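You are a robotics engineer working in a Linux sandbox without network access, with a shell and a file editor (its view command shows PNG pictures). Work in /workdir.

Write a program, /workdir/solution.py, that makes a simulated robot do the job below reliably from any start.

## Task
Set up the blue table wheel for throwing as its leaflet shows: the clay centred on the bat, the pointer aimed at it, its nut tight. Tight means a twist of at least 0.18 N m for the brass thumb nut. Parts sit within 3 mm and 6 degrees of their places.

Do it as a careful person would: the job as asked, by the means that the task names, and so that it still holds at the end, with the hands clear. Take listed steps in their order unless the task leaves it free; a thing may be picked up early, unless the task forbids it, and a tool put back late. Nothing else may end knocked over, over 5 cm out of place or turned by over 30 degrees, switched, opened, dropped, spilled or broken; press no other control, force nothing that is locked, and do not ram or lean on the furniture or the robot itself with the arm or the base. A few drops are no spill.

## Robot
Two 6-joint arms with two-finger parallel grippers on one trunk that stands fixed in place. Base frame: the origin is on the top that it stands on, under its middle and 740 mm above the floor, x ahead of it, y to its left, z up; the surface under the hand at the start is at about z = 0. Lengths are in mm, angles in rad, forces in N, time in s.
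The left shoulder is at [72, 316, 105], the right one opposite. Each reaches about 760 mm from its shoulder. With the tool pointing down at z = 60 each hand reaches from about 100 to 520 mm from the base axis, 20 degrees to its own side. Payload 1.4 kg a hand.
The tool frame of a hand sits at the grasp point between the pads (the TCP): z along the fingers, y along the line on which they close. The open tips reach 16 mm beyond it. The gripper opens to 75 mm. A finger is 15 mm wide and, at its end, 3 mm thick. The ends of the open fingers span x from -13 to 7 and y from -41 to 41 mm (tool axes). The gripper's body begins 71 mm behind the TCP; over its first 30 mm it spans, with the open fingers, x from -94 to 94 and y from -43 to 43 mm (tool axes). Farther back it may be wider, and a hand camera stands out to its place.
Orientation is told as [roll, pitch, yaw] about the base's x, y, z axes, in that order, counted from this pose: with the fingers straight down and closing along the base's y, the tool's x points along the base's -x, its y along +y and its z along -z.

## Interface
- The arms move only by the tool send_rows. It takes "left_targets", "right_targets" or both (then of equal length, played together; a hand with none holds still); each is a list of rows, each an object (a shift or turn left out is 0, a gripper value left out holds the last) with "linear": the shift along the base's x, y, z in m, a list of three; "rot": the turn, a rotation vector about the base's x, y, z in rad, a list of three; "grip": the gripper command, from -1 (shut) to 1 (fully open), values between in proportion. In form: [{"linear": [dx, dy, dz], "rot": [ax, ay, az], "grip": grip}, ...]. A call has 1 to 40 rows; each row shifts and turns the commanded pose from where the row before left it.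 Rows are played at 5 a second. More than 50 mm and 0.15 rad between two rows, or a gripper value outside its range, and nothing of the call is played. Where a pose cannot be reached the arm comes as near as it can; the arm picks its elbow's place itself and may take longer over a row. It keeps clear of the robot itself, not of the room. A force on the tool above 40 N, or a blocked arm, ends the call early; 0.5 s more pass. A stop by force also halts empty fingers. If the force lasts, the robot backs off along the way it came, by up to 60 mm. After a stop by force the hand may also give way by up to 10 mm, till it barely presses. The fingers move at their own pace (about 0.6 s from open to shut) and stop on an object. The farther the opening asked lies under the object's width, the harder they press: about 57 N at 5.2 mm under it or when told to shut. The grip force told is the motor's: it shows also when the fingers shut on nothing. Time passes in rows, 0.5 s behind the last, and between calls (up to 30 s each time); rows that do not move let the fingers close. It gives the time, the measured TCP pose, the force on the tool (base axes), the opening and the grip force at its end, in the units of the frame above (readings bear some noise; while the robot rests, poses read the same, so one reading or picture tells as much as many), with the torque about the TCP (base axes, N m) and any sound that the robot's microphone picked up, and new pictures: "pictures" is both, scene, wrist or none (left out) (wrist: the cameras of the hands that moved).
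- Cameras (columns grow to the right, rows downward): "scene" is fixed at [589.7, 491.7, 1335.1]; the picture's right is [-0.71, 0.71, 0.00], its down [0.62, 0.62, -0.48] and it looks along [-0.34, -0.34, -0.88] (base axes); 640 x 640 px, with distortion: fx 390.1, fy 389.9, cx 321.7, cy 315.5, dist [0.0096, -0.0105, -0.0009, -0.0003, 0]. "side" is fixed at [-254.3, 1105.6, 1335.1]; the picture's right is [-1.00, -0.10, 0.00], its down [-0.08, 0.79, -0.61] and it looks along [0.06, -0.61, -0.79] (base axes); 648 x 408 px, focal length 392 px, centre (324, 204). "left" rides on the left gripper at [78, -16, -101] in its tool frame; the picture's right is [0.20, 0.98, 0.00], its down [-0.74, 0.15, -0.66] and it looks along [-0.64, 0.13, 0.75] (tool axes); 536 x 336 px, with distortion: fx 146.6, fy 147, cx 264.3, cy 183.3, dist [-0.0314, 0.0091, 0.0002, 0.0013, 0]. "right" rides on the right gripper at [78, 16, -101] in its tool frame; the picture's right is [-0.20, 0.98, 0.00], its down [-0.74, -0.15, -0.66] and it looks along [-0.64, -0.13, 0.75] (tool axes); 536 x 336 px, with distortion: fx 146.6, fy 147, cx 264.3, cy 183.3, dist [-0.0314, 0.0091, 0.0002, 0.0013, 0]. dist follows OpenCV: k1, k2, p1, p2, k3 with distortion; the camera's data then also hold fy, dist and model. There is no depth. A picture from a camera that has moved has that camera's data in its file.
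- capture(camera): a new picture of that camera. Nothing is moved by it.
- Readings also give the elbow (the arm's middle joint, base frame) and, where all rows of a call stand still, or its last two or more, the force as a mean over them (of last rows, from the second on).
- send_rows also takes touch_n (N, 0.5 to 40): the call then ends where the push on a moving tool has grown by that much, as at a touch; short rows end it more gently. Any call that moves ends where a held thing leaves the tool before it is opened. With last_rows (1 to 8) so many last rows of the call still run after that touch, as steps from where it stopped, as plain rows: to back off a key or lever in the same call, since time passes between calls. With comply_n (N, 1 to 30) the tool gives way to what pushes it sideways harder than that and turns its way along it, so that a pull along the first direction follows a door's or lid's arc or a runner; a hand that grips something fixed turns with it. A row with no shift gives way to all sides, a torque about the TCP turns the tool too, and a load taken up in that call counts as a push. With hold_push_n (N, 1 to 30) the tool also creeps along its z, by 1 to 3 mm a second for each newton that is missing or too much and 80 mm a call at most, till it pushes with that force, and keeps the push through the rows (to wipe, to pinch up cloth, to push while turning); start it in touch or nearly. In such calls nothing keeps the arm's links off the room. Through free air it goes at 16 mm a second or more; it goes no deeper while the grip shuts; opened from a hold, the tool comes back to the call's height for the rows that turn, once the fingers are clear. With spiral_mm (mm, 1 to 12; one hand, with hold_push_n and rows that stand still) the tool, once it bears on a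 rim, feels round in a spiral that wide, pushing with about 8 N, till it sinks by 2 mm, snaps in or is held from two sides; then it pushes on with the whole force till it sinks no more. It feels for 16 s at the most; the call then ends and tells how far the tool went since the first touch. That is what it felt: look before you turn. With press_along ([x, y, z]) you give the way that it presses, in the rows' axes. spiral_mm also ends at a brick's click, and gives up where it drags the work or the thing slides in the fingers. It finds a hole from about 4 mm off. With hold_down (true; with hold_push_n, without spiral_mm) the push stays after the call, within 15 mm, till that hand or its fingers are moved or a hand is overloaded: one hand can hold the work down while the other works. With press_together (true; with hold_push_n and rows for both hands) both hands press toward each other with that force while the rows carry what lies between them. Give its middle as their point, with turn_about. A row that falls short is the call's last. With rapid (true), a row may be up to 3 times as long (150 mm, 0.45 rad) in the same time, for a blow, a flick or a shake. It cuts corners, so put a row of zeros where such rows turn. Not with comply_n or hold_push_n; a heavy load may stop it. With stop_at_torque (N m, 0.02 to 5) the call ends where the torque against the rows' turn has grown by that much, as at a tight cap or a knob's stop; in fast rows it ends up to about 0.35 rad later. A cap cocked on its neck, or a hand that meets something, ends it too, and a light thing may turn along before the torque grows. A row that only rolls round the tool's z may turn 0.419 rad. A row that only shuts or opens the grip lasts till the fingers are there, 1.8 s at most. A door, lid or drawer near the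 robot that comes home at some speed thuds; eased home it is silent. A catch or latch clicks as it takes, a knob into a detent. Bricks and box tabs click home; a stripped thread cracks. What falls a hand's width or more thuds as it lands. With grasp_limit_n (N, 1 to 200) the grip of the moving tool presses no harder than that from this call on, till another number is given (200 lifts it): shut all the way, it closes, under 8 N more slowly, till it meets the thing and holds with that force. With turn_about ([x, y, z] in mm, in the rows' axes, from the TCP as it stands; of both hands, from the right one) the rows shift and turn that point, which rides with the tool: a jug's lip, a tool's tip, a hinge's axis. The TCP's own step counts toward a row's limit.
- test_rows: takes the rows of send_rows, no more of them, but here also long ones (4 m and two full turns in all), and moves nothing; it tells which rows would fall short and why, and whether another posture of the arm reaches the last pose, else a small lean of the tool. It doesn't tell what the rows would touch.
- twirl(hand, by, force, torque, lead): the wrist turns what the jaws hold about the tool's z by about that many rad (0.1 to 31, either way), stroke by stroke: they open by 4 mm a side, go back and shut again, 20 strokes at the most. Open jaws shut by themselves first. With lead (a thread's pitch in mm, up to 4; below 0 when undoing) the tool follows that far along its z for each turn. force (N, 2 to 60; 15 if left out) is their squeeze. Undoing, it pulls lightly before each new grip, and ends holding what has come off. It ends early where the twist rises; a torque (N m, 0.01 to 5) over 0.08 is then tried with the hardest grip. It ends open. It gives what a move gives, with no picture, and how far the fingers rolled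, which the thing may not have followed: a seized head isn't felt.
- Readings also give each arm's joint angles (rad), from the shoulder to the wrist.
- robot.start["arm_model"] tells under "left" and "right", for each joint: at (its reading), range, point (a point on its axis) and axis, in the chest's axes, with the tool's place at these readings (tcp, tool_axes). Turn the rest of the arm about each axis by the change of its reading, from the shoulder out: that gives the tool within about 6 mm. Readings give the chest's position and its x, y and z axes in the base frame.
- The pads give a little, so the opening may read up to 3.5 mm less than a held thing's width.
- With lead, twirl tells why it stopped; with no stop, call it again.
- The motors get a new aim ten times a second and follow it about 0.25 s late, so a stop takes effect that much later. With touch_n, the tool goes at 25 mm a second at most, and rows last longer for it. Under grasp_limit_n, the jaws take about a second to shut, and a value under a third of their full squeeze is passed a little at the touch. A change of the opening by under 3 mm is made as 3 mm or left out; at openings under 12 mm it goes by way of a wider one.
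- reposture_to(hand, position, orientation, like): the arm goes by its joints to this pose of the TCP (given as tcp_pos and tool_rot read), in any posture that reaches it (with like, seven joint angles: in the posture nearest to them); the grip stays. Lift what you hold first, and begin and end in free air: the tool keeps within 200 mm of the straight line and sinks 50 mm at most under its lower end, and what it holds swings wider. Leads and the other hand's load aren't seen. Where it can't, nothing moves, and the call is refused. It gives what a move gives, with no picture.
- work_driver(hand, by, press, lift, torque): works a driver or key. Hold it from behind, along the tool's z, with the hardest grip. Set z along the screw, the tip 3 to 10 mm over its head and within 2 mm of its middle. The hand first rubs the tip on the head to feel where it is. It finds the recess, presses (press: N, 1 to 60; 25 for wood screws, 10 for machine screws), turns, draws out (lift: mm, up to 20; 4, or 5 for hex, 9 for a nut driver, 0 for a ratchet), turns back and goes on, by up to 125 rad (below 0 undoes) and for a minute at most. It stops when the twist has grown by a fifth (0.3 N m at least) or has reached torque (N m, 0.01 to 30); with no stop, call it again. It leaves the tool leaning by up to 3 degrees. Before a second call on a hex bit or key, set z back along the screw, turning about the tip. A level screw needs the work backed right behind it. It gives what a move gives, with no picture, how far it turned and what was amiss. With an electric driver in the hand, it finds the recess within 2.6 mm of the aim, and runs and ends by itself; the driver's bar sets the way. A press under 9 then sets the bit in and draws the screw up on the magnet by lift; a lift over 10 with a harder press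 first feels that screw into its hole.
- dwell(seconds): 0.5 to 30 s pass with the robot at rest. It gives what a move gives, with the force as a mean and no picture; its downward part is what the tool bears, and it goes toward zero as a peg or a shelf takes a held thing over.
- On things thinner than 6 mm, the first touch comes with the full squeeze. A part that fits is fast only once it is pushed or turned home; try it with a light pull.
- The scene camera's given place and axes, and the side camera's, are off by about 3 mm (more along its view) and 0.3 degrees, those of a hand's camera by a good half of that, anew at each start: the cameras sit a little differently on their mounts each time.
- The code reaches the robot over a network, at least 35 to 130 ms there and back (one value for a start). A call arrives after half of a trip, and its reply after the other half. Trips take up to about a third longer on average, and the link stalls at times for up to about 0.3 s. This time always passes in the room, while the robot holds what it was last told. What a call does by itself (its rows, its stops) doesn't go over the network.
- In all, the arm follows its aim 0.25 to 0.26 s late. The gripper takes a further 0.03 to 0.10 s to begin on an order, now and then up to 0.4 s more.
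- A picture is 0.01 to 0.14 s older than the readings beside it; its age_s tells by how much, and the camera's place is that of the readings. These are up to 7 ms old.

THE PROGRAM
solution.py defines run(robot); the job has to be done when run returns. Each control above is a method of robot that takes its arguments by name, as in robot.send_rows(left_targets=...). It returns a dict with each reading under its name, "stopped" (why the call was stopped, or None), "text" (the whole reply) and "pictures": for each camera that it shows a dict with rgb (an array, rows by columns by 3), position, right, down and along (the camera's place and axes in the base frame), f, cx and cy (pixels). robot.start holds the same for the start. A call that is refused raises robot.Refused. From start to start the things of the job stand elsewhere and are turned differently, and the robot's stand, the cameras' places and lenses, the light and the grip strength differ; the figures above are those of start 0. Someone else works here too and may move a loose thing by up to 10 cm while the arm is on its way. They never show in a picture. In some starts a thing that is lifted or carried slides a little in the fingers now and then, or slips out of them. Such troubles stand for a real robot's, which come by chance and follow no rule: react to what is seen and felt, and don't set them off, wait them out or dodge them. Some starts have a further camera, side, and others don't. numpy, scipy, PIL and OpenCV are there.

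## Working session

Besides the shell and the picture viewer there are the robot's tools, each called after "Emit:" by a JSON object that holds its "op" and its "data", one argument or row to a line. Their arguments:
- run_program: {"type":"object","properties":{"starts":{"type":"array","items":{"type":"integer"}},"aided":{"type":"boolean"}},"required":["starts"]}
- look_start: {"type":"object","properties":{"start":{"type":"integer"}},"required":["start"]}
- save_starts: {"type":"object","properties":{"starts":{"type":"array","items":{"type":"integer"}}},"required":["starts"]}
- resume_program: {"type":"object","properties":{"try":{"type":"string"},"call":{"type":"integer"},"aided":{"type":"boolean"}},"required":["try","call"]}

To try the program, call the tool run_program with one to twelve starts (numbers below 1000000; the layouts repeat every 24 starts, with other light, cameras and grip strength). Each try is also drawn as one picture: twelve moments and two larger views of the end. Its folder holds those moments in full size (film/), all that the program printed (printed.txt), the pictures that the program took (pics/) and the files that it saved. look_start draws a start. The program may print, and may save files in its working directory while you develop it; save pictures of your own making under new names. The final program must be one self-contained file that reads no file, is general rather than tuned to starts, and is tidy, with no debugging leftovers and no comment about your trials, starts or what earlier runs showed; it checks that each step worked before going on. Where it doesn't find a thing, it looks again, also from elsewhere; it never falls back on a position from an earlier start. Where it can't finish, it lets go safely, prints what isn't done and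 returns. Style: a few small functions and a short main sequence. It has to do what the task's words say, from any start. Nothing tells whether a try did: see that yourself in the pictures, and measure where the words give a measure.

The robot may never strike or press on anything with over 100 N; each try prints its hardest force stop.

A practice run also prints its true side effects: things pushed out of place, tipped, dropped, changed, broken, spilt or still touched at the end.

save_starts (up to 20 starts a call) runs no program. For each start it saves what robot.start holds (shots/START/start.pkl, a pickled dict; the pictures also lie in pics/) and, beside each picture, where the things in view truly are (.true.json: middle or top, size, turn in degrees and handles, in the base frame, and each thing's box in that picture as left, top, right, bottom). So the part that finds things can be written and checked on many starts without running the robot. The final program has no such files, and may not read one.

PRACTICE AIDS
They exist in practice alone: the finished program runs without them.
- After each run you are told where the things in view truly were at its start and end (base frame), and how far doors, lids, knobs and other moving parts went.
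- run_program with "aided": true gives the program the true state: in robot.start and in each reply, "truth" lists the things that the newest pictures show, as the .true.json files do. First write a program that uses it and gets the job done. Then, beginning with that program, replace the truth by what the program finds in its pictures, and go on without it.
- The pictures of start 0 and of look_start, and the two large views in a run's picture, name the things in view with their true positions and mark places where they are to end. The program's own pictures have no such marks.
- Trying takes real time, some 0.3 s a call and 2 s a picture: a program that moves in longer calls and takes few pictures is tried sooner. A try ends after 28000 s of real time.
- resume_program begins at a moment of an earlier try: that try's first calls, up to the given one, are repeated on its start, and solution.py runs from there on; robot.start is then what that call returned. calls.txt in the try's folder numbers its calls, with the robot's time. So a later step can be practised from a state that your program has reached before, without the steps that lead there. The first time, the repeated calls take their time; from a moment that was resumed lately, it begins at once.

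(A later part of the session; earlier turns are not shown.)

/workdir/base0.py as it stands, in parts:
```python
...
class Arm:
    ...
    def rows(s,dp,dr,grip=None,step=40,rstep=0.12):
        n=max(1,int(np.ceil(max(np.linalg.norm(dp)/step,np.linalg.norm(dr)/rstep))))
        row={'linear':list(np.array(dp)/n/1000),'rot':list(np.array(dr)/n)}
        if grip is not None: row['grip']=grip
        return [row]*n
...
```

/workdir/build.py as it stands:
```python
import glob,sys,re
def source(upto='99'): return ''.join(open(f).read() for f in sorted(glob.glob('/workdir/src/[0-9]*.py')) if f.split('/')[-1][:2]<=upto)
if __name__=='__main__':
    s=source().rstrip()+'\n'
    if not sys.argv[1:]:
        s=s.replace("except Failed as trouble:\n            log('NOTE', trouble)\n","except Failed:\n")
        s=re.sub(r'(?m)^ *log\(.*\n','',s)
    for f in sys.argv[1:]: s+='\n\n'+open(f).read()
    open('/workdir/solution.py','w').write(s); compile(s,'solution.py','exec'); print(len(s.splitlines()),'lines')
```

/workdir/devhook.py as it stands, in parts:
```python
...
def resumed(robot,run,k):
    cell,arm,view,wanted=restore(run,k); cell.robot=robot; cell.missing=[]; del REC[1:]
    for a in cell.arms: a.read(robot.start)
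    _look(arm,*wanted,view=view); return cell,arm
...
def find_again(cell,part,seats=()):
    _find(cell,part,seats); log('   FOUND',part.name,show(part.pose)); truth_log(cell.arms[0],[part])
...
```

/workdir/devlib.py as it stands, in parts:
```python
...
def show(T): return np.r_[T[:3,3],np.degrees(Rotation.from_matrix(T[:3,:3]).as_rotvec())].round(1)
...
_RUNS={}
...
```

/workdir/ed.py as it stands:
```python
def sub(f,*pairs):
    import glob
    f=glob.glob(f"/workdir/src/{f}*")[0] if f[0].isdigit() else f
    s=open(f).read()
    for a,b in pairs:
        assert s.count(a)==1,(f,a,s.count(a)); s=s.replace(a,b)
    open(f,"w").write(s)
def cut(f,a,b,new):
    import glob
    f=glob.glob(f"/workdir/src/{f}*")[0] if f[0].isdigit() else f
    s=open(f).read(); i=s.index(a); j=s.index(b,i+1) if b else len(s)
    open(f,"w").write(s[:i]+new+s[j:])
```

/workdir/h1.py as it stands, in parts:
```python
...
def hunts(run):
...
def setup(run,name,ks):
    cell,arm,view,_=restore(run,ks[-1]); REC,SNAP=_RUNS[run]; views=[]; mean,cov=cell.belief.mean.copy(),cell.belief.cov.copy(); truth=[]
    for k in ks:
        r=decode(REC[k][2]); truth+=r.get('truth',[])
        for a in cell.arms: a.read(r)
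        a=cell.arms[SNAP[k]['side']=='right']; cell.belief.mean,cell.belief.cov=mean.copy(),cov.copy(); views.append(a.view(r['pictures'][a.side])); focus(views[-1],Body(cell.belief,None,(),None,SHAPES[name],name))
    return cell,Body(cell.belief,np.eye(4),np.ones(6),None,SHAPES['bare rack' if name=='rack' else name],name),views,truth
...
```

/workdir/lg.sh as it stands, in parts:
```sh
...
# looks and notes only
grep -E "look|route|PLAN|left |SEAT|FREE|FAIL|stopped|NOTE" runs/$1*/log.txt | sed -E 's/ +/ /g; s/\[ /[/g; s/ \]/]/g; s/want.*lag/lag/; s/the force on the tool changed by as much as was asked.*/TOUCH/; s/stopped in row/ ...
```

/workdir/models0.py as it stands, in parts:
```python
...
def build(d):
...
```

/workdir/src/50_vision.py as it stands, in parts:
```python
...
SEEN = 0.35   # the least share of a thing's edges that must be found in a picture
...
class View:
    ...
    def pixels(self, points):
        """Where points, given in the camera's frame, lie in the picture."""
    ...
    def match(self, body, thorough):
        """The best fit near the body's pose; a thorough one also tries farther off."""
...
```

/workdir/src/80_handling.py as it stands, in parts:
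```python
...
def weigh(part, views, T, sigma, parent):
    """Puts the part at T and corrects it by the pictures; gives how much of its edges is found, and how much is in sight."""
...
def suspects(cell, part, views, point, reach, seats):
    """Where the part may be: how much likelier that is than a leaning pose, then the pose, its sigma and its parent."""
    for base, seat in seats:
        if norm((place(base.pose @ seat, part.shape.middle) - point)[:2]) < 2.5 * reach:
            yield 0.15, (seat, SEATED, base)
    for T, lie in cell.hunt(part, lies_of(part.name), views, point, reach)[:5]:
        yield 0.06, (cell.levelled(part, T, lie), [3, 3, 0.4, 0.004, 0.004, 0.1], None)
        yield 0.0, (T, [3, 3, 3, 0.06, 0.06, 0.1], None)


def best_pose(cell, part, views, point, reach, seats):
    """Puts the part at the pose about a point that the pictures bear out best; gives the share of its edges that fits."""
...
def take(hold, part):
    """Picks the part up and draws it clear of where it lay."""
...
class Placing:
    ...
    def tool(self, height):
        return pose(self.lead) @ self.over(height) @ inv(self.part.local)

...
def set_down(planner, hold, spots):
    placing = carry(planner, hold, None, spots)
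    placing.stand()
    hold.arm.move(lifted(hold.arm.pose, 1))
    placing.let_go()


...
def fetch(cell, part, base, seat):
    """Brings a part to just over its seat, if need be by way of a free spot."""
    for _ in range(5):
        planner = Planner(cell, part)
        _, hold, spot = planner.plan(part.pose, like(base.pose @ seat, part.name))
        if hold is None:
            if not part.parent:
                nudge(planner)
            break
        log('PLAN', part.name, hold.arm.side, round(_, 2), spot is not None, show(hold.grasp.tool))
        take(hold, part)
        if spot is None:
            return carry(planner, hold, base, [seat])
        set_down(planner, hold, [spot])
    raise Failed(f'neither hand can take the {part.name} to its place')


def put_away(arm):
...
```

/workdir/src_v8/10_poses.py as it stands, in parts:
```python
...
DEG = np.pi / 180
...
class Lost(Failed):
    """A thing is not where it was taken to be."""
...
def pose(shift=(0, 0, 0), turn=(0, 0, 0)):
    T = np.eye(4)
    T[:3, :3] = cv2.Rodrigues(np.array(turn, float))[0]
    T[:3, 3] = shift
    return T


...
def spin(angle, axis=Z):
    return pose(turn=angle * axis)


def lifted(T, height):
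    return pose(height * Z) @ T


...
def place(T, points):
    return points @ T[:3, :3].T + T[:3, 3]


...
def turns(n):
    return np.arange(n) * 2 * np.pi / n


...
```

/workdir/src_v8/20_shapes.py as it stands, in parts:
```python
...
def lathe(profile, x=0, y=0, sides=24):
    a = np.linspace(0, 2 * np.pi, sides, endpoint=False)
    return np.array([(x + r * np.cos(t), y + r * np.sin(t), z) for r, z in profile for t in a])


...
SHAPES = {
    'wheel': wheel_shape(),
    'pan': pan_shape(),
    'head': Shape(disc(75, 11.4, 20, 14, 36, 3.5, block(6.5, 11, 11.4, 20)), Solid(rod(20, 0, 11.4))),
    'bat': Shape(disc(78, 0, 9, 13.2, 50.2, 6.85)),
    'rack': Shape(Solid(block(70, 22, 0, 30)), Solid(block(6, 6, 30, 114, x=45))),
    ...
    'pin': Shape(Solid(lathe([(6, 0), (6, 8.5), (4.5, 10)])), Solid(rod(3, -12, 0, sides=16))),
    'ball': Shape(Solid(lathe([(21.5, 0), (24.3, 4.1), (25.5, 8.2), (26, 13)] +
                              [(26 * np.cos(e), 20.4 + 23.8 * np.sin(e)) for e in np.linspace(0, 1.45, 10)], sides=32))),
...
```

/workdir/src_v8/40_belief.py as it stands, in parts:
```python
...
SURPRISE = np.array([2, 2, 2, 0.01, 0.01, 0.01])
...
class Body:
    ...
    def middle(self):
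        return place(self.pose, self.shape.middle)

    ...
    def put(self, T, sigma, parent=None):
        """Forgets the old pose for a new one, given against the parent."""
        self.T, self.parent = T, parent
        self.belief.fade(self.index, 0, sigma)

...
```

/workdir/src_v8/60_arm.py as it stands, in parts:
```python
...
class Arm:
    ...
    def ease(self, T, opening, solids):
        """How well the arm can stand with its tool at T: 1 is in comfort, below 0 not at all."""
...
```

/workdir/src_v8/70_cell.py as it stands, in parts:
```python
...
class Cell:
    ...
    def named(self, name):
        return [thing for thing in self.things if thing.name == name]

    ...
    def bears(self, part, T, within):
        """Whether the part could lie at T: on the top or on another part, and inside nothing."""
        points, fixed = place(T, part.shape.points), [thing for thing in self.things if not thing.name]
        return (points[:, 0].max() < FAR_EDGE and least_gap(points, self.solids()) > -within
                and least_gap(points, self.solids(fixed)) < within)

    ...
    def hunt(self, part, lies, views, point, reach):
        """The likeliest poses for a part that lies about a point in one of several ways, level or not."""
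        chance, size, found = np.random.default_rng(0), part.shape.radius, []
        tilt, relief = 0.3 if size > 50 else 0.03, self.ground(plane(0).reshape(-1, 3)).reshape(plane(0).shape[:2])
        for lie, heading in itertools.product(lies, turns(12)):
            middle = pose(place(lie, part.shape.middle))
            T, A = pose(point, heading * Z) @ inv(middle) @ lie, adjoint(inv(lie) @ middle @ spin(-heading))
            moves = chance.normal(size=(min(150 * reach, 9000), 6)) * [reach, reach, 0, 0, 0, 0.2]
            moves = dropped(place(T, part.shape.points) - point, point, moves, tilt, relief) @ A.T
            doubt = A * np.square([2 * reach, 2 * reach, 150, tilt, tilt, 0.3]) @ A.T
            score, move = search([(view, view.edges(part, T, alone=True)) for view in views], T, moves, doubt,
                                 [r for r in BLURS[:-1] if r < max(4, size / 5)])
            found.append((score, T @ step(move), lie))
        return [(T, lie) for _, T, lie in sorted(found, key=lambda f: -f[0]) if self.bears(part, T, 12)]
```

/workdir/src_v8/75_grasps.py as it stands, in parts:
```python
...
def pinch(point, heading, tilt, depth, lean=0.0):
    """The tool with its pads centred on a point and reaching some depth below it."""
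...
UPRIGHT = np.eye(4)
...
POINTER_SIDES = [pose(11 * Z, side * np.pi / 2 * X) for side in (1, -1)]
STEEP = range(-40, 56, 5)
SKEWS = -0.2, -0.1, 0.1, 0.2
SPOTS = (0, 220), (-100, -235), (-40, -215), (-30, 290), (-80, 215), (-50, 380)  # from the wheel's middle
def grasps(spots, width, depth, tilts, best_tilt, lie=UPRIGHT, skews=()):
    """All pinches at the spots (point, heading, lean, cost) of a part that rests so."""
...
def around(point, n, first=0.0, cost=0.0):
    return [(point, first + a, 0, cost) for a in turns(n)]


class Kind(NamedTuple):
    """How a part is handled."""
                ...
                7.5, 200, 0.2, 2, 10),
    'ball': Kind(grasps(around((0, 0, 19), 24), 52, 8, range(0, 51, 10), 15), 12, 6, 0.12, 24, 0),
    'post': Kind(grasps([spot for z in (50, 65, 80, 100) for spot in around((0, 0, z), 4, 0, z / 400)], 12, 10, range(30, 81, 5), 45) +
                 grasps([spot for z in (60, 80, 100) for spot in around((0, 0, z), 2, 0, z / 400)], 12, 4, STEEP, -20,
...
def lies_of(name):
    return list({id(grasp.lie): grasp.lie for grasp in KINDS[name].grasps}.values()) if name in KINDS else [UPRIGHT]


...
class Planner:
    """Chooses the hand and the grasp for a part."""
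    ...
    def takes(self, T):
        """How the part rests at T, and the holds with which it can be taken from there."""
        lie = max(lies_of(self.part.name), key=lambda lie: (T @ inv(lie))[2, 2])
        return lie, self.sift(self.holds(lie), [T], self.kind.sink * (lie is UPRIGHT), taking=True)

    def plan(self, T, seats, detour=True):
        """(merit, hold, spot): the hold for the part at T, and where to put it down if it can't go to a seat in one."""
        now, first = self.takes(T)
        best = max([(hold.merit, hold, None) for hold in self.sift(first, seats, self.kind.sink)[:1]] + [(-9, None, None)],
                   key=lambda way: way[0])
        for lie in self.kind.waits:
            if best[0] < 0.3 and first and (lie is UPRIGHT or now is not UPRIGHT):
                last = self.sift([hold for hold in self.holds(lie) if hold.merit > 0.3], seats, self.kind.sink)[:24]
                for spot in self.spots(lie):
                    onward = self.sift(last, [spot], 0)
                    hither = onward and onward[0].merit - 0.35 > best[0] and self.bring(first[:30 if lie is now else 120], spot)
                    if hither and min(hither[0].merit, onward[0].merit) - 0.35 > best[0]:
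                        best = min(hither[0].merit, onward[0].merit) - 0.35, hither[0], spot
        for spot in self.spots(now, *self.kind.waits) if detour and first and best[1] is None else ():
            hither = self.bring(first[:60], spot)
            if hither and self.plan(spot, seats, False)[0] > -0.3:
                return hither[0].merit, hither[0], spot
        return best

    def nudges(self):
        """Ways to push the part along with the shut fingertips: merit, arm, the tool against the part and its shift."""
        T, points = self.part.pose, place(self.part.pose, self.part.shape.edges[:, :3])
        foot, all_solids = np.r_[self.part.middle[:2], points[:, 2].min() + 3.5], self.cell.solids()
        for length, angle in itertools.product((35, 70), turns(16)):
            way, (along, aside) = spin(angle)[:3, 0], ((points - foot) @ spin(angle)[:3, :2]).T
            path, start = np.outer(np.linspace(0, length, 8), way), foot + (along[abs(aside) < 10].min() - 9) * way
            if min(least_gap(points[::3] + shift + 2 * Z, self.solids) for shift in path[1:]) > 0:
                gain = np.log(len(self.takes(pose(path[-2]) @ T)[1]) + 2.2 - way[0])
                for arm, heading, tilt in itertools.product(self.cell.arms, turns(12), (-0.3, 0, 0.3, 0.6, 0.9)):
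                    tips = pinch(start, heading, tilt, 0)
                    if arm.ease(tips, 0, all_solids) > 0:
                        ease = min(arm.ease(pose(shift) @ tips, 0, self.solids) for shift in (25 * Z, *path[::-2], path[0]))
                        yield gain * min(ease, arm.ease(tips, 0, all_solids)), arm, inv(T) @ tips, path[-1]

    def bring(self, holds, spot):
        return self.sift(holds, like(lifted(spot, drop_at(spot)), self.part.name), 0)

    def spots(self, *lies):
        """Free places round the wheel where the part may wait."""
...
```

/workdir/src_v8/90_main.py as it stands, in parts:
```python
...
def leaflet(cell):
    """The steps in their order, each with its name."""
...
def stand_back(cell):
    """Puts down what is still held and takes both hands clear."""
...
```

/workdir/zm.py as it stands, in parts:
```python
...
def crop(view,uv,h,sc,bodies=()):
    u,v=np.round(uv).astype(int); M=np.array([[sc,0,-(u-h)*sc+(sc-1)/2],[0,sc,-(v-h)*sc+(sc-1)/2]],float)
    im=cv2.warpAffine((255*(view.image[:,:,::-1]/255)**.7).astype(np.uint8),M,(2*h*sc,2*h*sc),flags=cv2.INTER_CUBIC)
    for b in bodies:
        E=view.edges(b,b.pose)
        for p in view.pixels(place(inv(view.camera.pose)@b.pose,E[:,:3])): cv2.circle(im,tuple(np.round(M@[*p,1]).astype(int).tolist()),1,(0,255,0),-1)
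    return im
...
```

View /workdir/v/z.png

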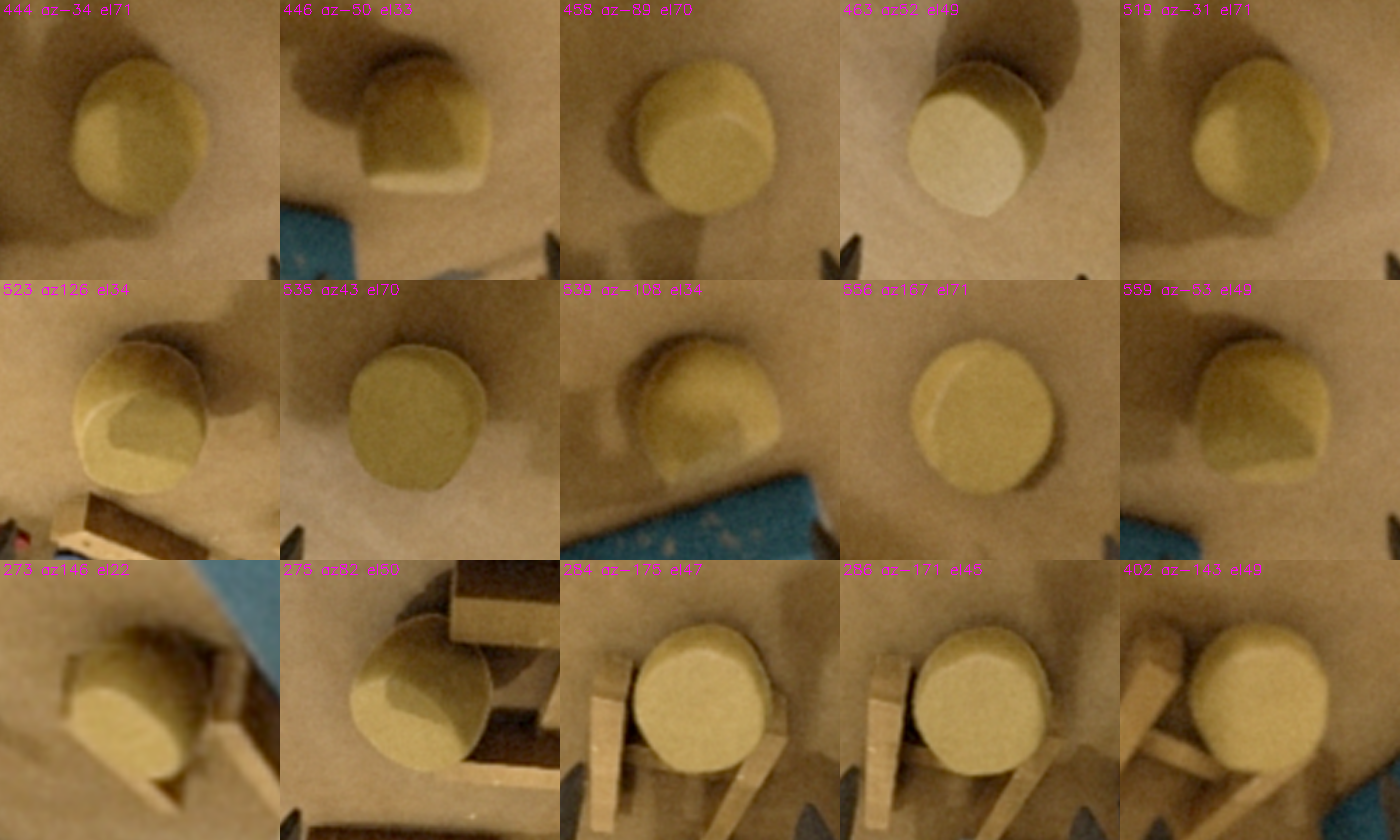

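```bash
cd /workdir && for d in runs/0[3-5]*; do [ -f $d/log.txt ] && grep -h "slipped out" $d/log.txt | sed "s|.*the \(.*\) slipped.*|\1 ${d#runs/}|"; done | sort | awk '{a[$1]=a[$1]" "$2; n[$1]++} END{for(k in a) print k,n[k],a[k]}' | sed 's/_start/:/g'; grep -l "STEP clay" runs/0[3-5]*/log.txt | wc -l; grep -h "grasp_limit_n': 6}" runs/05*/log.txt | awk '{print $(NF)}' | sort -n | tr '\n' ' '
```

```text
pan 35  031:60 031:60 031:61 031:61 031:62 031:62 031:63 031:63 037:100 043:107 043:107 043:109 043:109 043:112 043:112 043:115 043:115 045:107 045:107 045:109 045:109 045:114 045:114 046:109 046:109 046:112 046:112 046:115 046:115 046:120 046:120 046:135 046:135 052:208 052:210
bat 17  031:60 031:61 045:107 045:109 045:114 046:109 046:112 046:115 046:120 046:120 046:120 046:120 046:120 046:120 046:120 046:120 046:135
nut 15  031:61 037:100 037:100 045:107 045:114 046:109 046:112 046:115 046:135 050:115 050:115 050:115 052:210 052:210 054:228
ball 12  035:96 045:107 045:109 045:114 046:109 046:112 046:115 046:115 046:135 052:205 054:216 054:216
pin 25  031:60 031:60 031:61 031:61 043:109 043:109 043:112 043:115 045:107 045:107 045:109 045:109 045:114 045:114 046:109 046:109 046:112 046:112 046:115 046:115 046:120 046:120 046:135 046:135 051:112
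pointer 14  035:111 045:107 045:114 046:109 046:112 046:115 046:115 046:115 046:135 052:207 052:210 052:211 052:211 052:213
post 8  031:61 045:107 045:109 045:114 046:109 046:112 046:115 046:135
head 18  031:60 031:61 031:62 031:63 031:63 037:90 043:107 043:109 043:115 045:107 045:109 045:114 046:109 046:112 046:115 046:120 046:135 052:205
61
4.0 4.7 4.7 4.7 4.8 5.3 5.5 5.6 5.7 5.8 5.9 6.2 6.3 6.6 6.6 6.7 6.7 6.7 6.8 6.8 6.9 6.9 6.9 6.9 7.0 7.0 7.1 7.1 7.1 7.3 7.4 7.4 7.4 7.5 7.6 7.6 7.9 7.9 8.0 8.7 9.1 9.5 9.8 22.0 22.6 22.6 
```

```bash
cd /workdir && ls -t h*.py | head -3; cat h1.py | cut -c1-260; grep -c "HUNT ball" runs/0[45]*/log.txt | grep -v ":0"
```

```text
h6.py
h5.py
h1.py
import build,sys,re; exec(build.source('90')); exec(open('devlib.py').read())
V='-v' in sys.argv
def log(*a):
    if V: print(*a)
def hunts(run):
    import glob
    ks=[]; fresh=False
    for l in open(glob.glob(f'runs/{run}*')[0]+'/log.txt'):
        if l.startswith('NOTE'): ks=[]; fresh='slipped' in l or 'where' in l or 'reached' in l
        if l.startswith(('PLAN','STEP')): ks=[]
        m=re.match(r'\s+look(\d+)',l)
        if m: ks.append(int(m[1]))
        m=re.match(r'\s+HUNT (\w+) (\d+) \[([^\]]*)\] (\d+)',l)
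        if m: yield m[1],ks[-int(m[2]):],np.array(m[3].split(),float),int(m[4])
def setup(run,name,ks):
    cell,arm,view,_=restore(run,ks[-1]); REC,SNAP=_RUNS[run]; views=[]; mean,cov=cell.belief.mean.copy(),cell.belief.cov.copy(); truth=[]
    for k in ks:
        r=decode(REC[k][2]); truth+=r.get('truth',[])
        for a in cell.arms: a.read(r)
        a=cell.arms[SNAP[k]['side']=='right']; cell.belief.mean,cell.belief.cov=mean.copy(),cov.copy(); views.append(a.view(r['pictures'][a.side])); focus(views[-1],Body(cell.belief,None,(),None,SHAPES[name],name))
    return cell,Body(cell.belief,np.eye(4),np.ones(6),None,SHAPES['bare rack' if name=='rack' else name],name),views,truth
if __name__=='__main__':
    run=sys.argv[1]; pick=[int(a) for a in sys.argv[2:] if a.isdigit()]
    for i,(name,ks,point,reach) in enumerate(hunts(run)):
        if pick and i not in pick: continue
        cell,part,views,truth=setup(run,name,ks); t=time.time(); f=best_pose(cell,part,views,point,reach,[(h,pose((0,y,20))) for h in cell.named('head') for y in (58.1,-58.1) if name=='pin' and all(norm(p.local[:3,3]-(0,y,20))>9 for p in cell.named('pin'))])
        print(i,name,reach,round(f,2),truth_error(part,cell.named('wheel')[0],truth,int(run.split('start')[1])),f'{time.time()-t:.0f}s',flush=True)
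        if V: cv2.imwrite('v/l.png',np.hstack([np.vstack([overlay(v,[part],1),np.uint8(v.image[:,:,::-1]*v.unexplained[:,:,None])]) for v in views[-3:]]))
runs/045_start107/log.txt:2
runs/045_start109/log.txt:2
runs/045_start114/log.txt:8
runs/046_start109/log.txt:2
runs/046_start112/log.txt:4
runs/046_start115/log.txt:4
runs/046_start135/log.txt:2
runs/052_start205/log.txt:2
runs/052_start211/log.txt:2
runs/052_start215/log.txt:4
runs/053_start221/log.txt:2
runs/054_start216/log.txt:32
```

```bash
cd /workdir && python - <<'E'
from ed import *
sub('75',("STEEP = range","BALL_SIDE, *BALL_LEANS, BALL_OVER = [lifted(T, -place(T, SHAPES['ball'].points)[:, 2].min()) for T in (spin(a, Y) for a in turns(12)[3:7])]\nSTEEP = range"),
("    'ball': Kind(grasps(around((0, 0, 19), 24), 52, 8, range(0, 51, 10), 15), 12, 6, 0.12, 24, 0),",
"""    'ball': Kind(grasps(around((0, 0, 19), 24), 52, 8, range(0, 51, 10), 15) +
                 [g for lie in (BALL_SIDE, *BALL_LEANS) for g in grasps(around((0, 0, 19), 2), 52, 8, range(-70, 71, 5), -30, lie)] +
                 grasps(around((0, 0, 19), 24), 52, 8, STEEP, 45, BALL_OVER), 12, 6, 0.12, 24, 0, (UPRIGHT, BALL_SIDE)),"""))
E
cat > hb.py <<'E'
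from h1 import *
def axis(T): z=T[:3,2]; return f'tilt {np.degrees(np.arccos(np.clip(z[2],-1,1))):.0f} az {np.degrees(np.arctan2(-z[1],-z[0])):.0f}'
for a in sys.argv[1:]:
    if a=='-v': continue
    run,*pick=a.split(':'); pick=[int(x) for x in pick[0].split(',')] if pick else None
    for i,(name,ks,point,reach) in enumerate([h for h in hunts(run) if h[0]=='ball']):
        if pick and i not in pick: continue
        cell,part,views,truth=setup(run,name,ks); t=time.time(); f=best_pose(cell,part,views,point,reach,[])
        print(run,i,len(ks),reach,round(f,2),part.middle.round(1),axis(part.pose),[t_['tilt'] for t_ in truth if 'ball' in t_['name']][:1],f'{time.time()-t:.0f}s',flush=True)
    _RUNS_=sys.modules['h1']._RUNS; _RUNS_.clear()
E
(timeout 570 python hb.py 054_start216:0,1,2,3,4,5,6,7,9,11,13 > hb_a.out 2>&1 &); timeout 570 python hb.py 054_start216:18,19,20,21,22,23,25,27,30; cat hb_a.out
```

```text
054_start216 18 3 50 0.66 [279.  -11.7  23. ] tilt 0 az -54 [] 33s
054_start216 19 5 10 0.58 [279.6 -11.3  22.6] tilt 150 az 111 [] 23s
054_start216 20 3 110 0.61 [281.1 -12.4  22.7] tilt 150 az 120 [] 42s
054_start216 21 5 10 0.58 [279.2 -12.9  22.6] tilt 150 az 107 [] 19s
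054_start216 22 3 25 0.59 [279.9 -10.9  22.8] tilt 0 az -115 [] 19s
054_start216 23 5 10 0.51 [279.  -12.3  22.5] tilt 150 az 95 [] 20s
054_start216 25 5 10 0.51 [279.2  -9.4  23.5] tilt 0 az -46 [] 22s
054_start216 27 5 10 0.59 [278.8 -11.2  22.6] tilt 150 az 97 [] 19s
054_start216 30 5 10 0.57 [279.2 -11.4  22.7] tilt 150 az 94 [] 19s
054_start216 0 3 50 0.63 [ 221.4 -121.9   22. ] tilt 0 az 120 [] 32s
054_start216 1 5 10 0.62 [ 220.  -119.9   22.3] tilt 0 az 117 [] 24s
054_start216 2 3 50 0.67 [234.6 -87.3  22. ] tilt 0 az 43 [] 36s
054_start216 3 5 10 0.65 [235.5 -87.8  22. ] tilt 0 az -105 [] 22s
054_start216 4 3 50 0.74 [418.7   2.9  36.2] tilt 3 az 83 [] 30s
054_start216 5 5 10 0.53 [424.9   4.   22.7] tilt 150 az -155 [] 19s
054_start216 6 3 50 0.67 [417.8   0.5  26.1] tilt 90 az 36 [] 29s
054_start216 7 5 10 0.55 [417.5   1.1  26.1] tilt 90 az 26 [] 22s
```

```bash
cd /workdir && cat hb_a.out | tail -3; cat > hc.py <<'E'
from h1 import *
from zm import crop
import h1
def axis(T): z=T[:3,2]; return f'tilt {np.degrees(np.arccos(np.clip(z[2],-1,1))):.0f} az {np.degrees(np.arctan2(-z[1],-z[0])):.0f}'
run=sys.argv[1]; rows=[]
for a in sys.argv[2:]:
    i,mid,tl,az=a.split(':'); mid=np.array([float(x) for x in mid.split(',')])
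    name,ks,point,reach=[h for h in hunts(run) if h[0]=='ball'][int(i)]
    cell,part,views,truth=setup(run,name,ks); mean,cov=cell.belief.mean,cell.belief.cov
    for t in (float(tl),0):
        cell.belief.mean,cell.belief.cov=mean.copy(),cov.copy()
        T=pose(mid,(float(az)+180)*DEG*Z)@spin(t*DEG,Y)@pose(-part.shape.middle)
        f,s=weigh(part,views,T,[3,3,3,.1,.1,.1],None); print(i,round(f),round(s),round(f/s,2),round(f-.35*s),part.middle.round(1),axis(part.pose),[round(v.match(part,False).fit,2) for v in views])
        ims=[]
        for v in views:
            Q=place(inv(v.camera.pose),part.middle); hh=int(45*150/Q[2]); ims.append(cv2.resize(crop(v,v.pixels(Q),hh,max(1,140//hh),[part]),(240,240)))
        rows.append(np.hstack(ims))
cv2.imwrite('v/z.png',np.vstack(rows))
E
python hc.py 054_start216 25:280,-11,22:147:85 7:424,3,22:150:-165
```

```text
054_start216 5 5 10 0.53 [424.9   4.   22.7] tilt 150 az -155 [] 19s
054_start216 6 3 50 0.67 [417.8   0.5  26.1] tilt 90 az 36 [] 29s
054_start216 7 5 10 0.55 [417.5   1.1  26.1] tilt 90 az 26 [] 22s
25 250 450 0.56 93 [279.3 -11.6  21.1] tilt 155 az 96 [np.float64(0.63), np.float64(0.55), np.float64(0.56), np.float64(0.45), np.float64(0.59)]
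25 183 297 0.62 79 [279.   -8.5  30. ] tilt 10 az -75 [np.float64(0.73), np.float64(0.53), np.float64(0.59), np.float64(0.59), np.float64(0.64)]
7 129 250 0.51 41 [424.3   3.5  21.7] tilt 161 az 178 [np.float64(0.58), np.float64(0.58), np.float64(0.78), np.float64(0.25), np.float64(0.22)]
7 85 167 0.51 26 [423.5   2.   29.9] tilt 5 az 10 [np.float64(0.83), np.float64(0.55), np.float64(0.68), np.float64(0.24), np.float64(0.21)]
```

View /workdir/v/z.png

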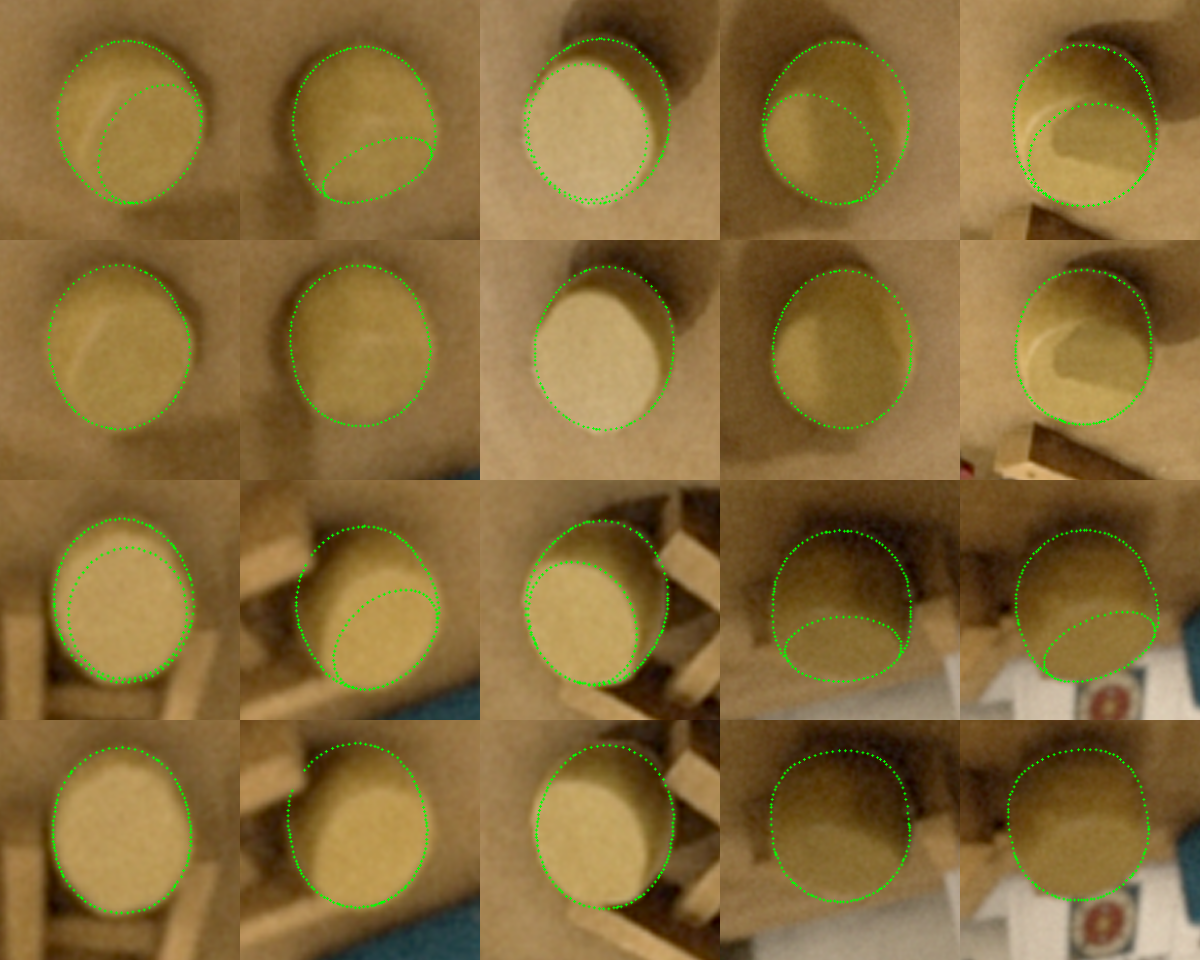

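```bash
cd /workdir && python - <<'E'
from ed import *
sub('20',("lathe([(21.5, 0), (24.3, 4.1),","lathe([(21, 0), (21.8, 0.45), (24.3, 4.1),"))
sub('70',("""        return [(T, lie) for _, T, lie in sorted(found, key=lambda f: -f[0]) if self.bears(part, T, 12)]
""","""        kept = []
        for _, T, lie in sorted(found, key=lambda f: -f[0]):
            marks = np.r_[place(T, part.shape.middle), 20 * T[:3, 2], 20 * T[:3, 0] * (size > 50)]
            if all(norm(marks - other) > 4 for other in kept) and self.bears(part, T, 12):
                kept.append(marks)
                yield T, lie
"""))
sub('80',("cell.hunt(part, lies_of(part.name), views, point, reach)[:5]:","itertools.islice(cell.hunt(part, lies_of(part.name), views, point, reach), 6):"))
E
python - <<'E'
import build; exec(build.source('30')); print({k:round(v.radius) for k,v in SHAPES.items()})
E
(timeout 570 python hb.py 054_start216:0,1,2,3,4,5,6,7,9,11,13 > hb_a.out 2>&1 &); timeout 570 python hb.py 054_start216:18,19,20,21,22,23,25,27,30; sleep 40; cat hb_a.out
```

```text
{'wheel': 180, 'pan': 137, 'head': 76, 'bat': 78, 'rack': 93, 'bare rack': 75, 'pin': 12, 'ball': 31, 'post': 68, 'pointer': 57, 'nut': 15}
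054_start216 18 3 50 0.72 [280.8 -11.8  22. ] tilt 150 az 124 [] 42s
054_start216 19 5 10 0.61 [279.6 -11.6  22.2] tilt 150 az 114 [] 25s
054_start216 20 3 110 0.61 [280.3 -12.   22.1] tilt 150 az 115 [] 43s
054_start216 21 5 10 0.61 [279.2 -12.5  22.2] tilt 150 az 114 [] 24s
054_start216 22 3 25 0.68 [279.8 -11.3  21.8] tilt 150 az 86 [] 21s
054_start216 23 5 10 0.54 [280.6 -11.3  21.9] tilt 150 az 127 [] 23s
054_start216 25 5 10 0.61 [279.8 -11.8  21.9] tilt 150 az 95 [] 26s
054_start216 27 5 10 0.63 [279.  -11.1  22.1] tilt 150 az 93 [] 22s
054_start216 30 5 10 0.6 [279.3 -12.   22.2] tilt 150 az 90 [] 23s
054_start216 0 3 50 0.62 [ 220.2 -120.8   21.6] tilt 180 az -44 [] 42s
054_start216 1 5 10 0.62 [ 220.1 -119.9   22.4] tilt 0 az 127 [] 25s
054_start216 2 3 50 0.66 [235.8 -88.8  21.2] tilt 150 az 110 [] 36s
054_start216 3 5 10 0.64 [235.6 -87.7  22. ] tilt 0 az -92 [] 22s
054_start216 4 3 50 0.76 [422.3   4.2  22.2] tilt 150 az -153 [] 38s
054_start216 5 5 10 0.62 [424.7   3.6  22.2] tilt 150 az -147 [] 22s
054_start216 6 3 50 0.74 [417.9   0.7  25.9] tilt 90 az 29 [] 34s
054_start216 7 5 10 0.55 [424.6   4.4  22. ] tilt 150 az -155 [] 21s
054_start216 9 5 10 0.59 [424.    2.8  22.2] tilt 150 az -150 [] 21s
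054_start216 11 5 10 0.53 [418.    5.2  26.1] tilt 90 az -55 [] 18s
13 5 10 0.5 [425.4   2.8  22.7] tilt 150 az -176 [] 27s
```

```bash
cd /workdir && cat > hb.py <<'E'
from h1 import *
import h1
def axis(T): z=T[:3,2]; return np.degrees(np.arccos(np.clip(z[2],-1,1))),np.degrees(np.arctan2(-z[1],-z[0]))
TR=[]
def log(*a):
    if a[0].strip()=='try' and a[5]: T=pose(a[2][:3],a[2][3:]*DEG); TR.append((round(a[3]+(a[1]-SEEN)*a[3]/max(a[4],.01)),a[4],*np.round(axis(T)).astype(int).tolist()))
h1.log=log
for a in sys.argv[1:]:
    run,*pick=a.split(':'); pick=[int(x) for x in pick[0].split(',')] if pick else None
    for i,(name,ks,point,reach) in enumerate([h for h in hunts(run) if h[0]=='ball']):
        if (pick and i not in pick) or len(ks)<5: continue
        TR.clear(); cell,part,views,truth=setup(run,name,ks); t=time.time(); f=best_pose(cell,part,views,point,reach,[])
        best=lambda g: max([(a,float(b),c,d) for a,b,c,d in TR if g(c)],default=None)
        print(run,i,round(f,2),part.middle.round(),'up',best(lambda c:c<45),'over',best(lambda c:c>=45),[t_['tilt'] for t_ in truth if 'ball' in t_['name']][:1],f'{time.time()-t:.0f}s',flush=True)
    h1._RUNS.clear()
E
(timeout 570 python hb.py 054_start216:1,3,5,7,9,11,19,21,23,25,27 > hb_a.out 2>&1 &); timeout 570 python hb.py 045_start107 045_start109 045_start114 046_start109 046_start112 046_start115 046_start135 052_start205 052_start211 052_start215 053_start221;  cat hb_a.out
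```

```text
045_start107 1 0.65 [ 271. -148.   22.] up (99, 0.65, 0, -180) over (87, 0.61, 150, 67) [0] 28s
045_start109 1 0.7 [ 259. -267.   22.] up (115, 0.7, 0, -180) over (86, 0.59, 180, -34) [0] 25s
045_start114 1 0.72 [ 154. -204.   22.] up (109, 0.72, 0, 0) over (74, 0.58, 150, 127) [0] 25s
045_start114 3 0.68 [ 154. -205.   22.] up (99, 0.68, 0, -13) over (79, 0.6, 150, 157) [0] 24s
045_start114 5 0.72 [ 154. -204.   22.] up (109, 0.72, 0, 0) over (77, 0.59, 150, 119) [0] 27s
045_start114 7 0.7 [ 269. -111.   22.] up (112, 0.7, 0, -180) over (107, 0.68, 150, 173) [0] 24s
046_start109 1 0.71 [ 256. -268.   22.] up (118, 0.71, 0, -180) over (88, 0.6, 90, -84) [0] 24s
046_start112 1 0.58 [ 185. -182.   22.] up (68, 0.58, 0, -180) over (58, 0.53, 180, -77) [0] 25s
046_start112 3 0.7 [ 180. -112.   22.] up (127, 0.7, 0, -180) over (104, 0.63, 150, 118) [0] 26s
046_start115 1 0.68 [ 181. -229.   22.] up (100, 0.68, 0, -180) over (62, 0.53, 150, 93) [0] 26s
046_start115 3 0.71 [381. 131. 145.] up (55, 0.71, 0, -180) over (42, 0.69, 159, 111) [0] 23s
046_start135 1 0.69 [292.  58.  22.] up (119, 0.69, 0, -180) over (106, 0.64, 150, -55) [0] 18s
052_start205 1 0.74 [ 255. -257.   22.] up (125, 0.74, 0, -180) over (97, 0.63, 150, 119) [] 18s
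052_start211 1 0.63 [ 146. -154.   22.] up (110, 0.63, 0, 0) over (61, 0.48, 150, 59) [] 18s
052_start215 1 0.67 [ 134. -174.   22.] up (88, 0.67, 0, 46) over (57, 0.53, 120, 120) [] 18s
052_start215 3 0.64 [ 134. -173.   22.] up (82, 0.64, 0, -30) over (61, 0.55, 150, 145) [] 19s
053_start221 1 0.67 [ 146. -176.   22.] up (92, 0.67, 0, 180) over (53, 0.51, 150, -153) [] 18s
054_start216 1 0.62 [ 220. -120.   22.] up (88, 0.62, 0, -180) over (71, 0.55, 150, 112) [] 28s
054_start216 3 0.64 [236. -88.  22.] up (103, 0.64, 0, -180) over (100, 0.62, 180, 88) [] 24s
054_start216 5 0.62 [425.   4.  22.] up None over (65, 0.62, 150, -147) [] 24s
054_start216 7 0.55 [425.   4.  22.] up None over (43, 0.55, 150, -155) [] 24s
054_start216 9 0.59 [424.   3.  22.] up None over (45, 0.59, 150, -139) [] 27s
054_start216 11 0.53 [418.   5.  26.] up None over (44, 0.53, 150, 152) [] 24s
054_start216 19 0.61 [280. -12.  22.] up (62, 0.52, 0, -180) over (89, 0.61, 150, 114) [] 25s
054_start216 21 0.61 [279. -13.  22.] up None over (76, 0.61, 150, 114) [] 27s
054_start216 23 0.54 [281. -11.  22.] up (51, 0.48, 0, -13) over (69, 0.54, 150, 127) [] 26s
054_start216 25 0.61 [280. -12.  22.] up (46, 0.45, 0, -180) over (94, 0.61, 150, 95) [] 25s
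054_start216 27 0.63 [279. -11.  22.] up None over (65, 0.63, 150, 93) [] 21s
```

```bash
cd /workdir && cat > b5.py <<'E'
from h1 import *
name,ks,point,reach=[h for h in hunts('054_start216') if h[0]=='ball'][25]
cell,part,views,truth=setup('054_start216',name,ks); part.put(pose((280,-12,0)),SURPRISE); cell.things.append(part)
P=Planner(cell,part); W=cell.named('wheel')[0].pose
for x,y in SPOTS:
    p=place(W,np.array([x,y,0]))*[1,1,0]
    for z in (24,34):
        print(p.round(),z,[t for t in range(-90,91,5) if max(a.ease(pinch(p+z*Z,h,t*DEG,8),76,P.solids) for a in cell.arms for h in turns(12))>0.3][::1].__repr__().replace(' ','')[:200].replace(',-20,-15,-10,-5,0,5,10,15,20,25,30,35,40,','..'))
E
python b5.py
```

```text
[378. 445.   0.] 24 [-45,-40,-35,-30,-25..45,50,55]
[378. 445.   0.] 34 [-65,-60,-55,-50,-45,-40,-35,-30,-25..45,50,55,60]
[278. -10.  -0.] 24 [-45,-40,-35,-30,-25..45,50,55]
[278. -10.  -0.] 34 [-65,-60,-55,-50,-45,-40,-35,-30,-25..45,50,55,60]
[338.  10.  -0.] 24 [-45,-40,-35,-30,-25..45,50,55]
[338.  10.  -0.] 34 [-65,-60,-55,-50,-45,-40,-35,-30,-25..45,50,55,60]
[348. 515.   0.] 24 [-45,-40,-35,-30,-25..45,50,55]
[348. 515.   0.] 34 [-65,-60,-55,-50,-45,-40,-35,-30,-25..45,50,55,60]
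[298. 440.  -0.] 24 [-45,-40,-35,-30,-25..45,50,55]
[298. 440.  -0.] 34 [-65,-60,-55,-50,-45,-40,-35,-30,-25..45,50,55,60]
[328. 605.   0.] 24 [-45,-40,-35,-30,-25..45,50,55]
[328. 605.   0.] 34 [-65,-60,-55,-50,-45,-40,-35,-30,-25..45,50,55,60]
```

```bash
cd /workdir && python - <<'E'
from ed import *
cut('75',"BALL_SIDE, *BALL_LEANS","STEEP = range","BALL_TILTS = [lifted(T, -place(T, SHAPES['ball'].points)[:, 2].min()) for T in (spin(a, Y) for a in turns(12)[1:7])]\n")
cut('75',"                 [g for lie in (BALL_SIDE","    'post': Kind","""                 [g for lie in BALL_TILTS[2:] for g in grasps(around((0, 0, 19), 24), 52, 8, range(-25, 56, 10), 35, lie)
                  if abs(g.tool[2, 1]) < 0.4], 12, 6, 0.12, 24, 0),
""")
sub('75',("""        now, first = self.takes(T)
""","""        now, first = self.takes(T)
        if self.part.name == 'ball' and now is not UPRIGHT:
            return self.righting(first)
"""),("""    def nudges(self):""",'''    def righting(self, holds):
        """The way that puts overturned clay down nearest to upright, so that it can rock onto its base."""
        holds = sorted(holds, key=lambda hold: hold.grasp.tool[2, 2] - hold.merit / 4)[:10]
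        return next(((hold.merit, hold, spot) for spot in self.spots(UPRIGHT, *BALL_TILTS) for hold in self.bring(holds, spot)),
                    (-9, None, None))

    def nudges(self):'''))
sub('80',("yield 0.06, (cell.levelled","yield 0.06 + 0.02 * (lie is UPRIGHT), (cell.levelled"),
("""        set_down(planner, hold, [spot])
""","""        set_down(planner, hold, [spot])
        if part.name == 'ball':
            raise Lost(part, 'may have rolled')
"""))
E
cat > x16.py <<'E'
def go(robot):
    cell,arm=resumed(robot,'054_start216',430); ball=cell.named('ball')[0]; rng=np.random.default_rng(1)
    for k in range(3):
        find_again(cell,ball); log('STEP clay'); leaflet(cell)['clay'](); log('NOTE INSTALLED')
        P=Planner(cell,ball); now,first=P.takes(ball.pose); first=sorted(first,key=lambda h:-h.grasp.tool[2,2])[:20]; spots=list(P.spots(BALL_TILTS[2])); rng.shuffle(spots)
        hold,spot=next((h,s) for s in spots for h in P.bring(first,s) if h.merit>0)
        if k<2:
            take(hold,ball)
            with contextlib.suppress(Failed): set_down(P,hold,[spot])
            log('NOTE TIPPED',show(spot))
    stand_back(cell)
E
python build.py devhook.py x16.py
```

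```text
2112 lines
```

Emit:
{"op": "resume_program", "data": {
  "try": "054_start216",
  "call": 430,
  "aided": true
}}

```text
start 216: the program ran to its end; ended at 2572 s after 453 calls; force stops 0; side effects: none; picture: runs/055_start216/film.png
truly, at the start (base frame, mm): splash pan half middle [353.0, 448.0, 20.0], turned 0.0 degrees; splash pan half middle [371.0, 597.0, 20.0], turned -5.0 degrees; aluminium head middle [253.0, -2.0, 10.0], turned -90.0 degrees; small red bat middle [487.0, 1.0, 33.0], turned -95.0 degrees; stiff clay ball middle [177.0, -139.0, 22.0], turned -86.0 degrees; bat pin middle [353.0, -144.0, 29.0], turned -92.0 degrees; bat pin middle [398.0, -146.0, 29.0], turned -92.0 degrees; gauge post middle [448.0, -148.0, 72.0], turned -92.0 degrees; gauge pointer middle [557.0, 488.0, 8.0], turned -95.0 degrees; brass thumb nut middle [407.0, -208.0, 7.0], turned -108.0 degrees; banded barrel middle [360.0, -360.0, 37.0], turned -90.0 degrees; blue bar die middle [416.0, -270.0, 5.0], turned -90.0 degrees; red strap die middle [338.0, -270.0, 5.0], turned -90.0 degrees; clay slug middle [475.0, -355.0, 24.0], turned -90.0 degrees; white piston middle [495.0, -270.0, 19.0], turned -90.0 degrees; pin rack middle [403.0, -146.0, 15.0], turned -92.0 degrees
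truly, at the end (base frame, mm): splash pan half middle [319.0, 229.0, 86.0], turned 90.0 degrees; splash pan half middle [441.0, 230.0, 86.0], turned -90.0 degrees; aluminium head middle [380.0, 230.0, 104.0], turned -90.0 degrees; small red bat middle [379.0, 230.0, 119.0], turned -90.0 degrees; stiff clay ball middle [379.0, 229.0, 145.0], turned 4.0 degrees; bat pin middle [379.0, 288.0, 113.0], turned -61.0 degrees; bat pin middle [379.0, 172.0, 113.0], turned -91.0 degrees; gauge post middle [448.0, -148.0, 72.0], turned -92.0 degrees; gauge pointer middle [557.0, 488.0, 8.0], turned -95.0 degrees; brass thumb nut middle [407.0, -208.0, 7.0], turned -108.0 degrees; banded barrel middle [360.0, -360.0, 37.0], turned -90.0 degrees; die ring middle [265.0, -360.0, 7.0], turned -90.0 degrees; clay slug middle [475.0, -355.0, 24.0], turned -90.0 degrees; red strap die middle [338.0, -270.0, 5.0], turned -90.0 degrees; table wheel middle [380.0, 230.0, 56.0], turned -90.0 degrees; yellow coil die middle [260.0, -270.0, 5.0], turned -90.0 degrees
```

```bash
cd /workdir && grep -E -A1 "NOTE|FOUND|PLAN|grasp_limit" runs/055_start216/log.txt | grep -E "NOTE|FOUND|PLAN|ERR|grasp_limit" | cut -c1-170 | sed 's/want.*lag/../'
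```

```text
   FOUND ball [282.4  -0.8  41.4 132.4  88.9 -35.4]
      ERR ball [ -2.1  -0.5   2.8 149.9 159. ]
PLAN ball left 0.83 True [  -7.2   -4.3   15.1  -91.6  -12.2 -100. ]
31 t1370.7 l n1 {'grasp_limit_n': 6} at [274.6 -12.2  30.6] .. [ 0.6 -0.4  0.1] F [-0.6  0.5  0.4] M [0.03, -0.01, 0.0] w 52.8 6.7  
NOTE the ball may have rolled
   FOUND ball [359.2 433.4  26.6   6.3  99.5  -3.4]
      ERR ball [ -0.3   1.7   0.4  99.7 102. ]
PLAN ball left 0.07 True [ -8.6  -0.5  17.2 -12.1  84.5 -11.1]
74 t1521.5 l n1 {'grasp_limit_n': 6} at [377.8 430.3  30.5] .. [ 0.4  1.3 -1.4] F [ 0.4 -0.4  0.6] M [-0.02, -0.04, 0.01] w 51.1 21.6  
NOTE the ball may have rolled
   FOUND ball [352.5 450.   -0.1  -0.   -0.  -62.2]
      ERR ball [ 0.8  1.2 -0.7  0.1  0. ]
PLAN ball left 0.96 False [ -3.2   0.   28.5   0.  160.    0. ]
113 t1661.4 l n1 {'grasp_limit_n': 6} at [350.3 453.4  25.2] .. [ 0.2  0.5 -0.5] F [-1.1  0.1 -0.6] M [0.01, 0.02, 0.05] w 50.6 6.9  
NOTE INSTALLED
177 t1759.8 l n1 {'grasp_limit_n': 6} at [367.1 228.7 150.5] .. [-0.5 -0.3  0.3] F [0.1 0.8 0.1] M [-0.01, 0.05, -0.01] w 50.4 6.9  
NOTE TIPPED [ 339.2  597.6   25.8 -110.4   29.6  110.4]
   FOUND ball [ 329.9  590.2   28.8 -122.5   38.6   93.7]
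      ERR ball [ -0.2   1.4  -0.1 105.3 102. ]
PLAN ball left 0.66 True [  -9.1   -0.    20.8 -151.8    0.   -96.7]
221 t1906.4 l n1 {'grasp_limit_n': 6} at [311.9 602.7  29.1] .. [-0.4 -0.6 -0.6] F [0.2 0.7 1.1] M [-0.01, -0.03, 0.0] w 51.6 7.0  
NOTE the ball may have rolled
   FOUND ball [357.  449.7   0.2  -0.    0.  -31.8]
      ERR ball [ 0.2  1.4 -0.5  0.1  0. ]
PLAN ball left 0.96 False [ -3.2   0.   28.5   0.  160.    0. ]
264 t2063.8 l n1 {'grasp_limit_n': 6} at [355.  452.1  27.4] .. [ 0.1  0.3 -0.3] F [0.5 0.5 0. ] M [0.02, -0.01, 0.02] w 51.1 7.5  
NOTE INSTALLED
329 t2161.4 l n1 {'grasp_limit_n': 6} at [370.9 228.1 151.7] .. [ 0.8 -0.9  0.5] F [ 0.  -0.1 -0.2] M [0.05, 0.01, -0.04] w 50.9 7.2  
NOTE TIPPED [ 298.8   -6.    25.8 -127.3    0.   127.3]
   FOUND ball [ 294.4   -9.9   24.4 -122.7    9.3  122.8]
      ERR ball [ -0.6  -1.2   2.5  90.1 102. ]
PLAN ball left 0.83 True [  -7.    -0.    25.1 -171.7    0.   -54.1]
383 t2357.3 l n1 {'grasp_limit_n': 6} at [270.3  -4.4  30. ] .. [0. 0. 0.] F [0.4 0.  0.3] M [-0.06, 0.03, 0.0] w 52.1 6.7  
NOTE the ball may have rolled
   FOUND ball [375.6 449.8  -0.   -0.    0.  147.9]
      ERR ball [ 1.2  0.8 -1.1  0.2  0. ]
PLAN ball left 0.96 False [   2.3   -2.3   28.5 -157.2   65.1   27.7]
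427 t2520.1 l n1 {'grasp_limit_n': 6} at [374.8 452.4  27.4] .. [ 0.3 -0.2  0.6] F [-0.4 -0.6 -0.5] M [0.02, -0.01, 0.0] w 51.4 7.5  
NOTE INSTALLED
```

```bash
cd /workdir && python - <<'E'
from ed import *
cut('75',"BALL_TILTS = ","STEEP = range","""BALL_TILTS = [lifted(T, -place(T, SHAPES['ball'].points)[:, 2].min())
              for T in (spin(angle * DEG, Y) for angle in (30, 60, 102, 130, 158, 180))]
""")
E
python build.py devhook.py
```

```text
2100 lines
```

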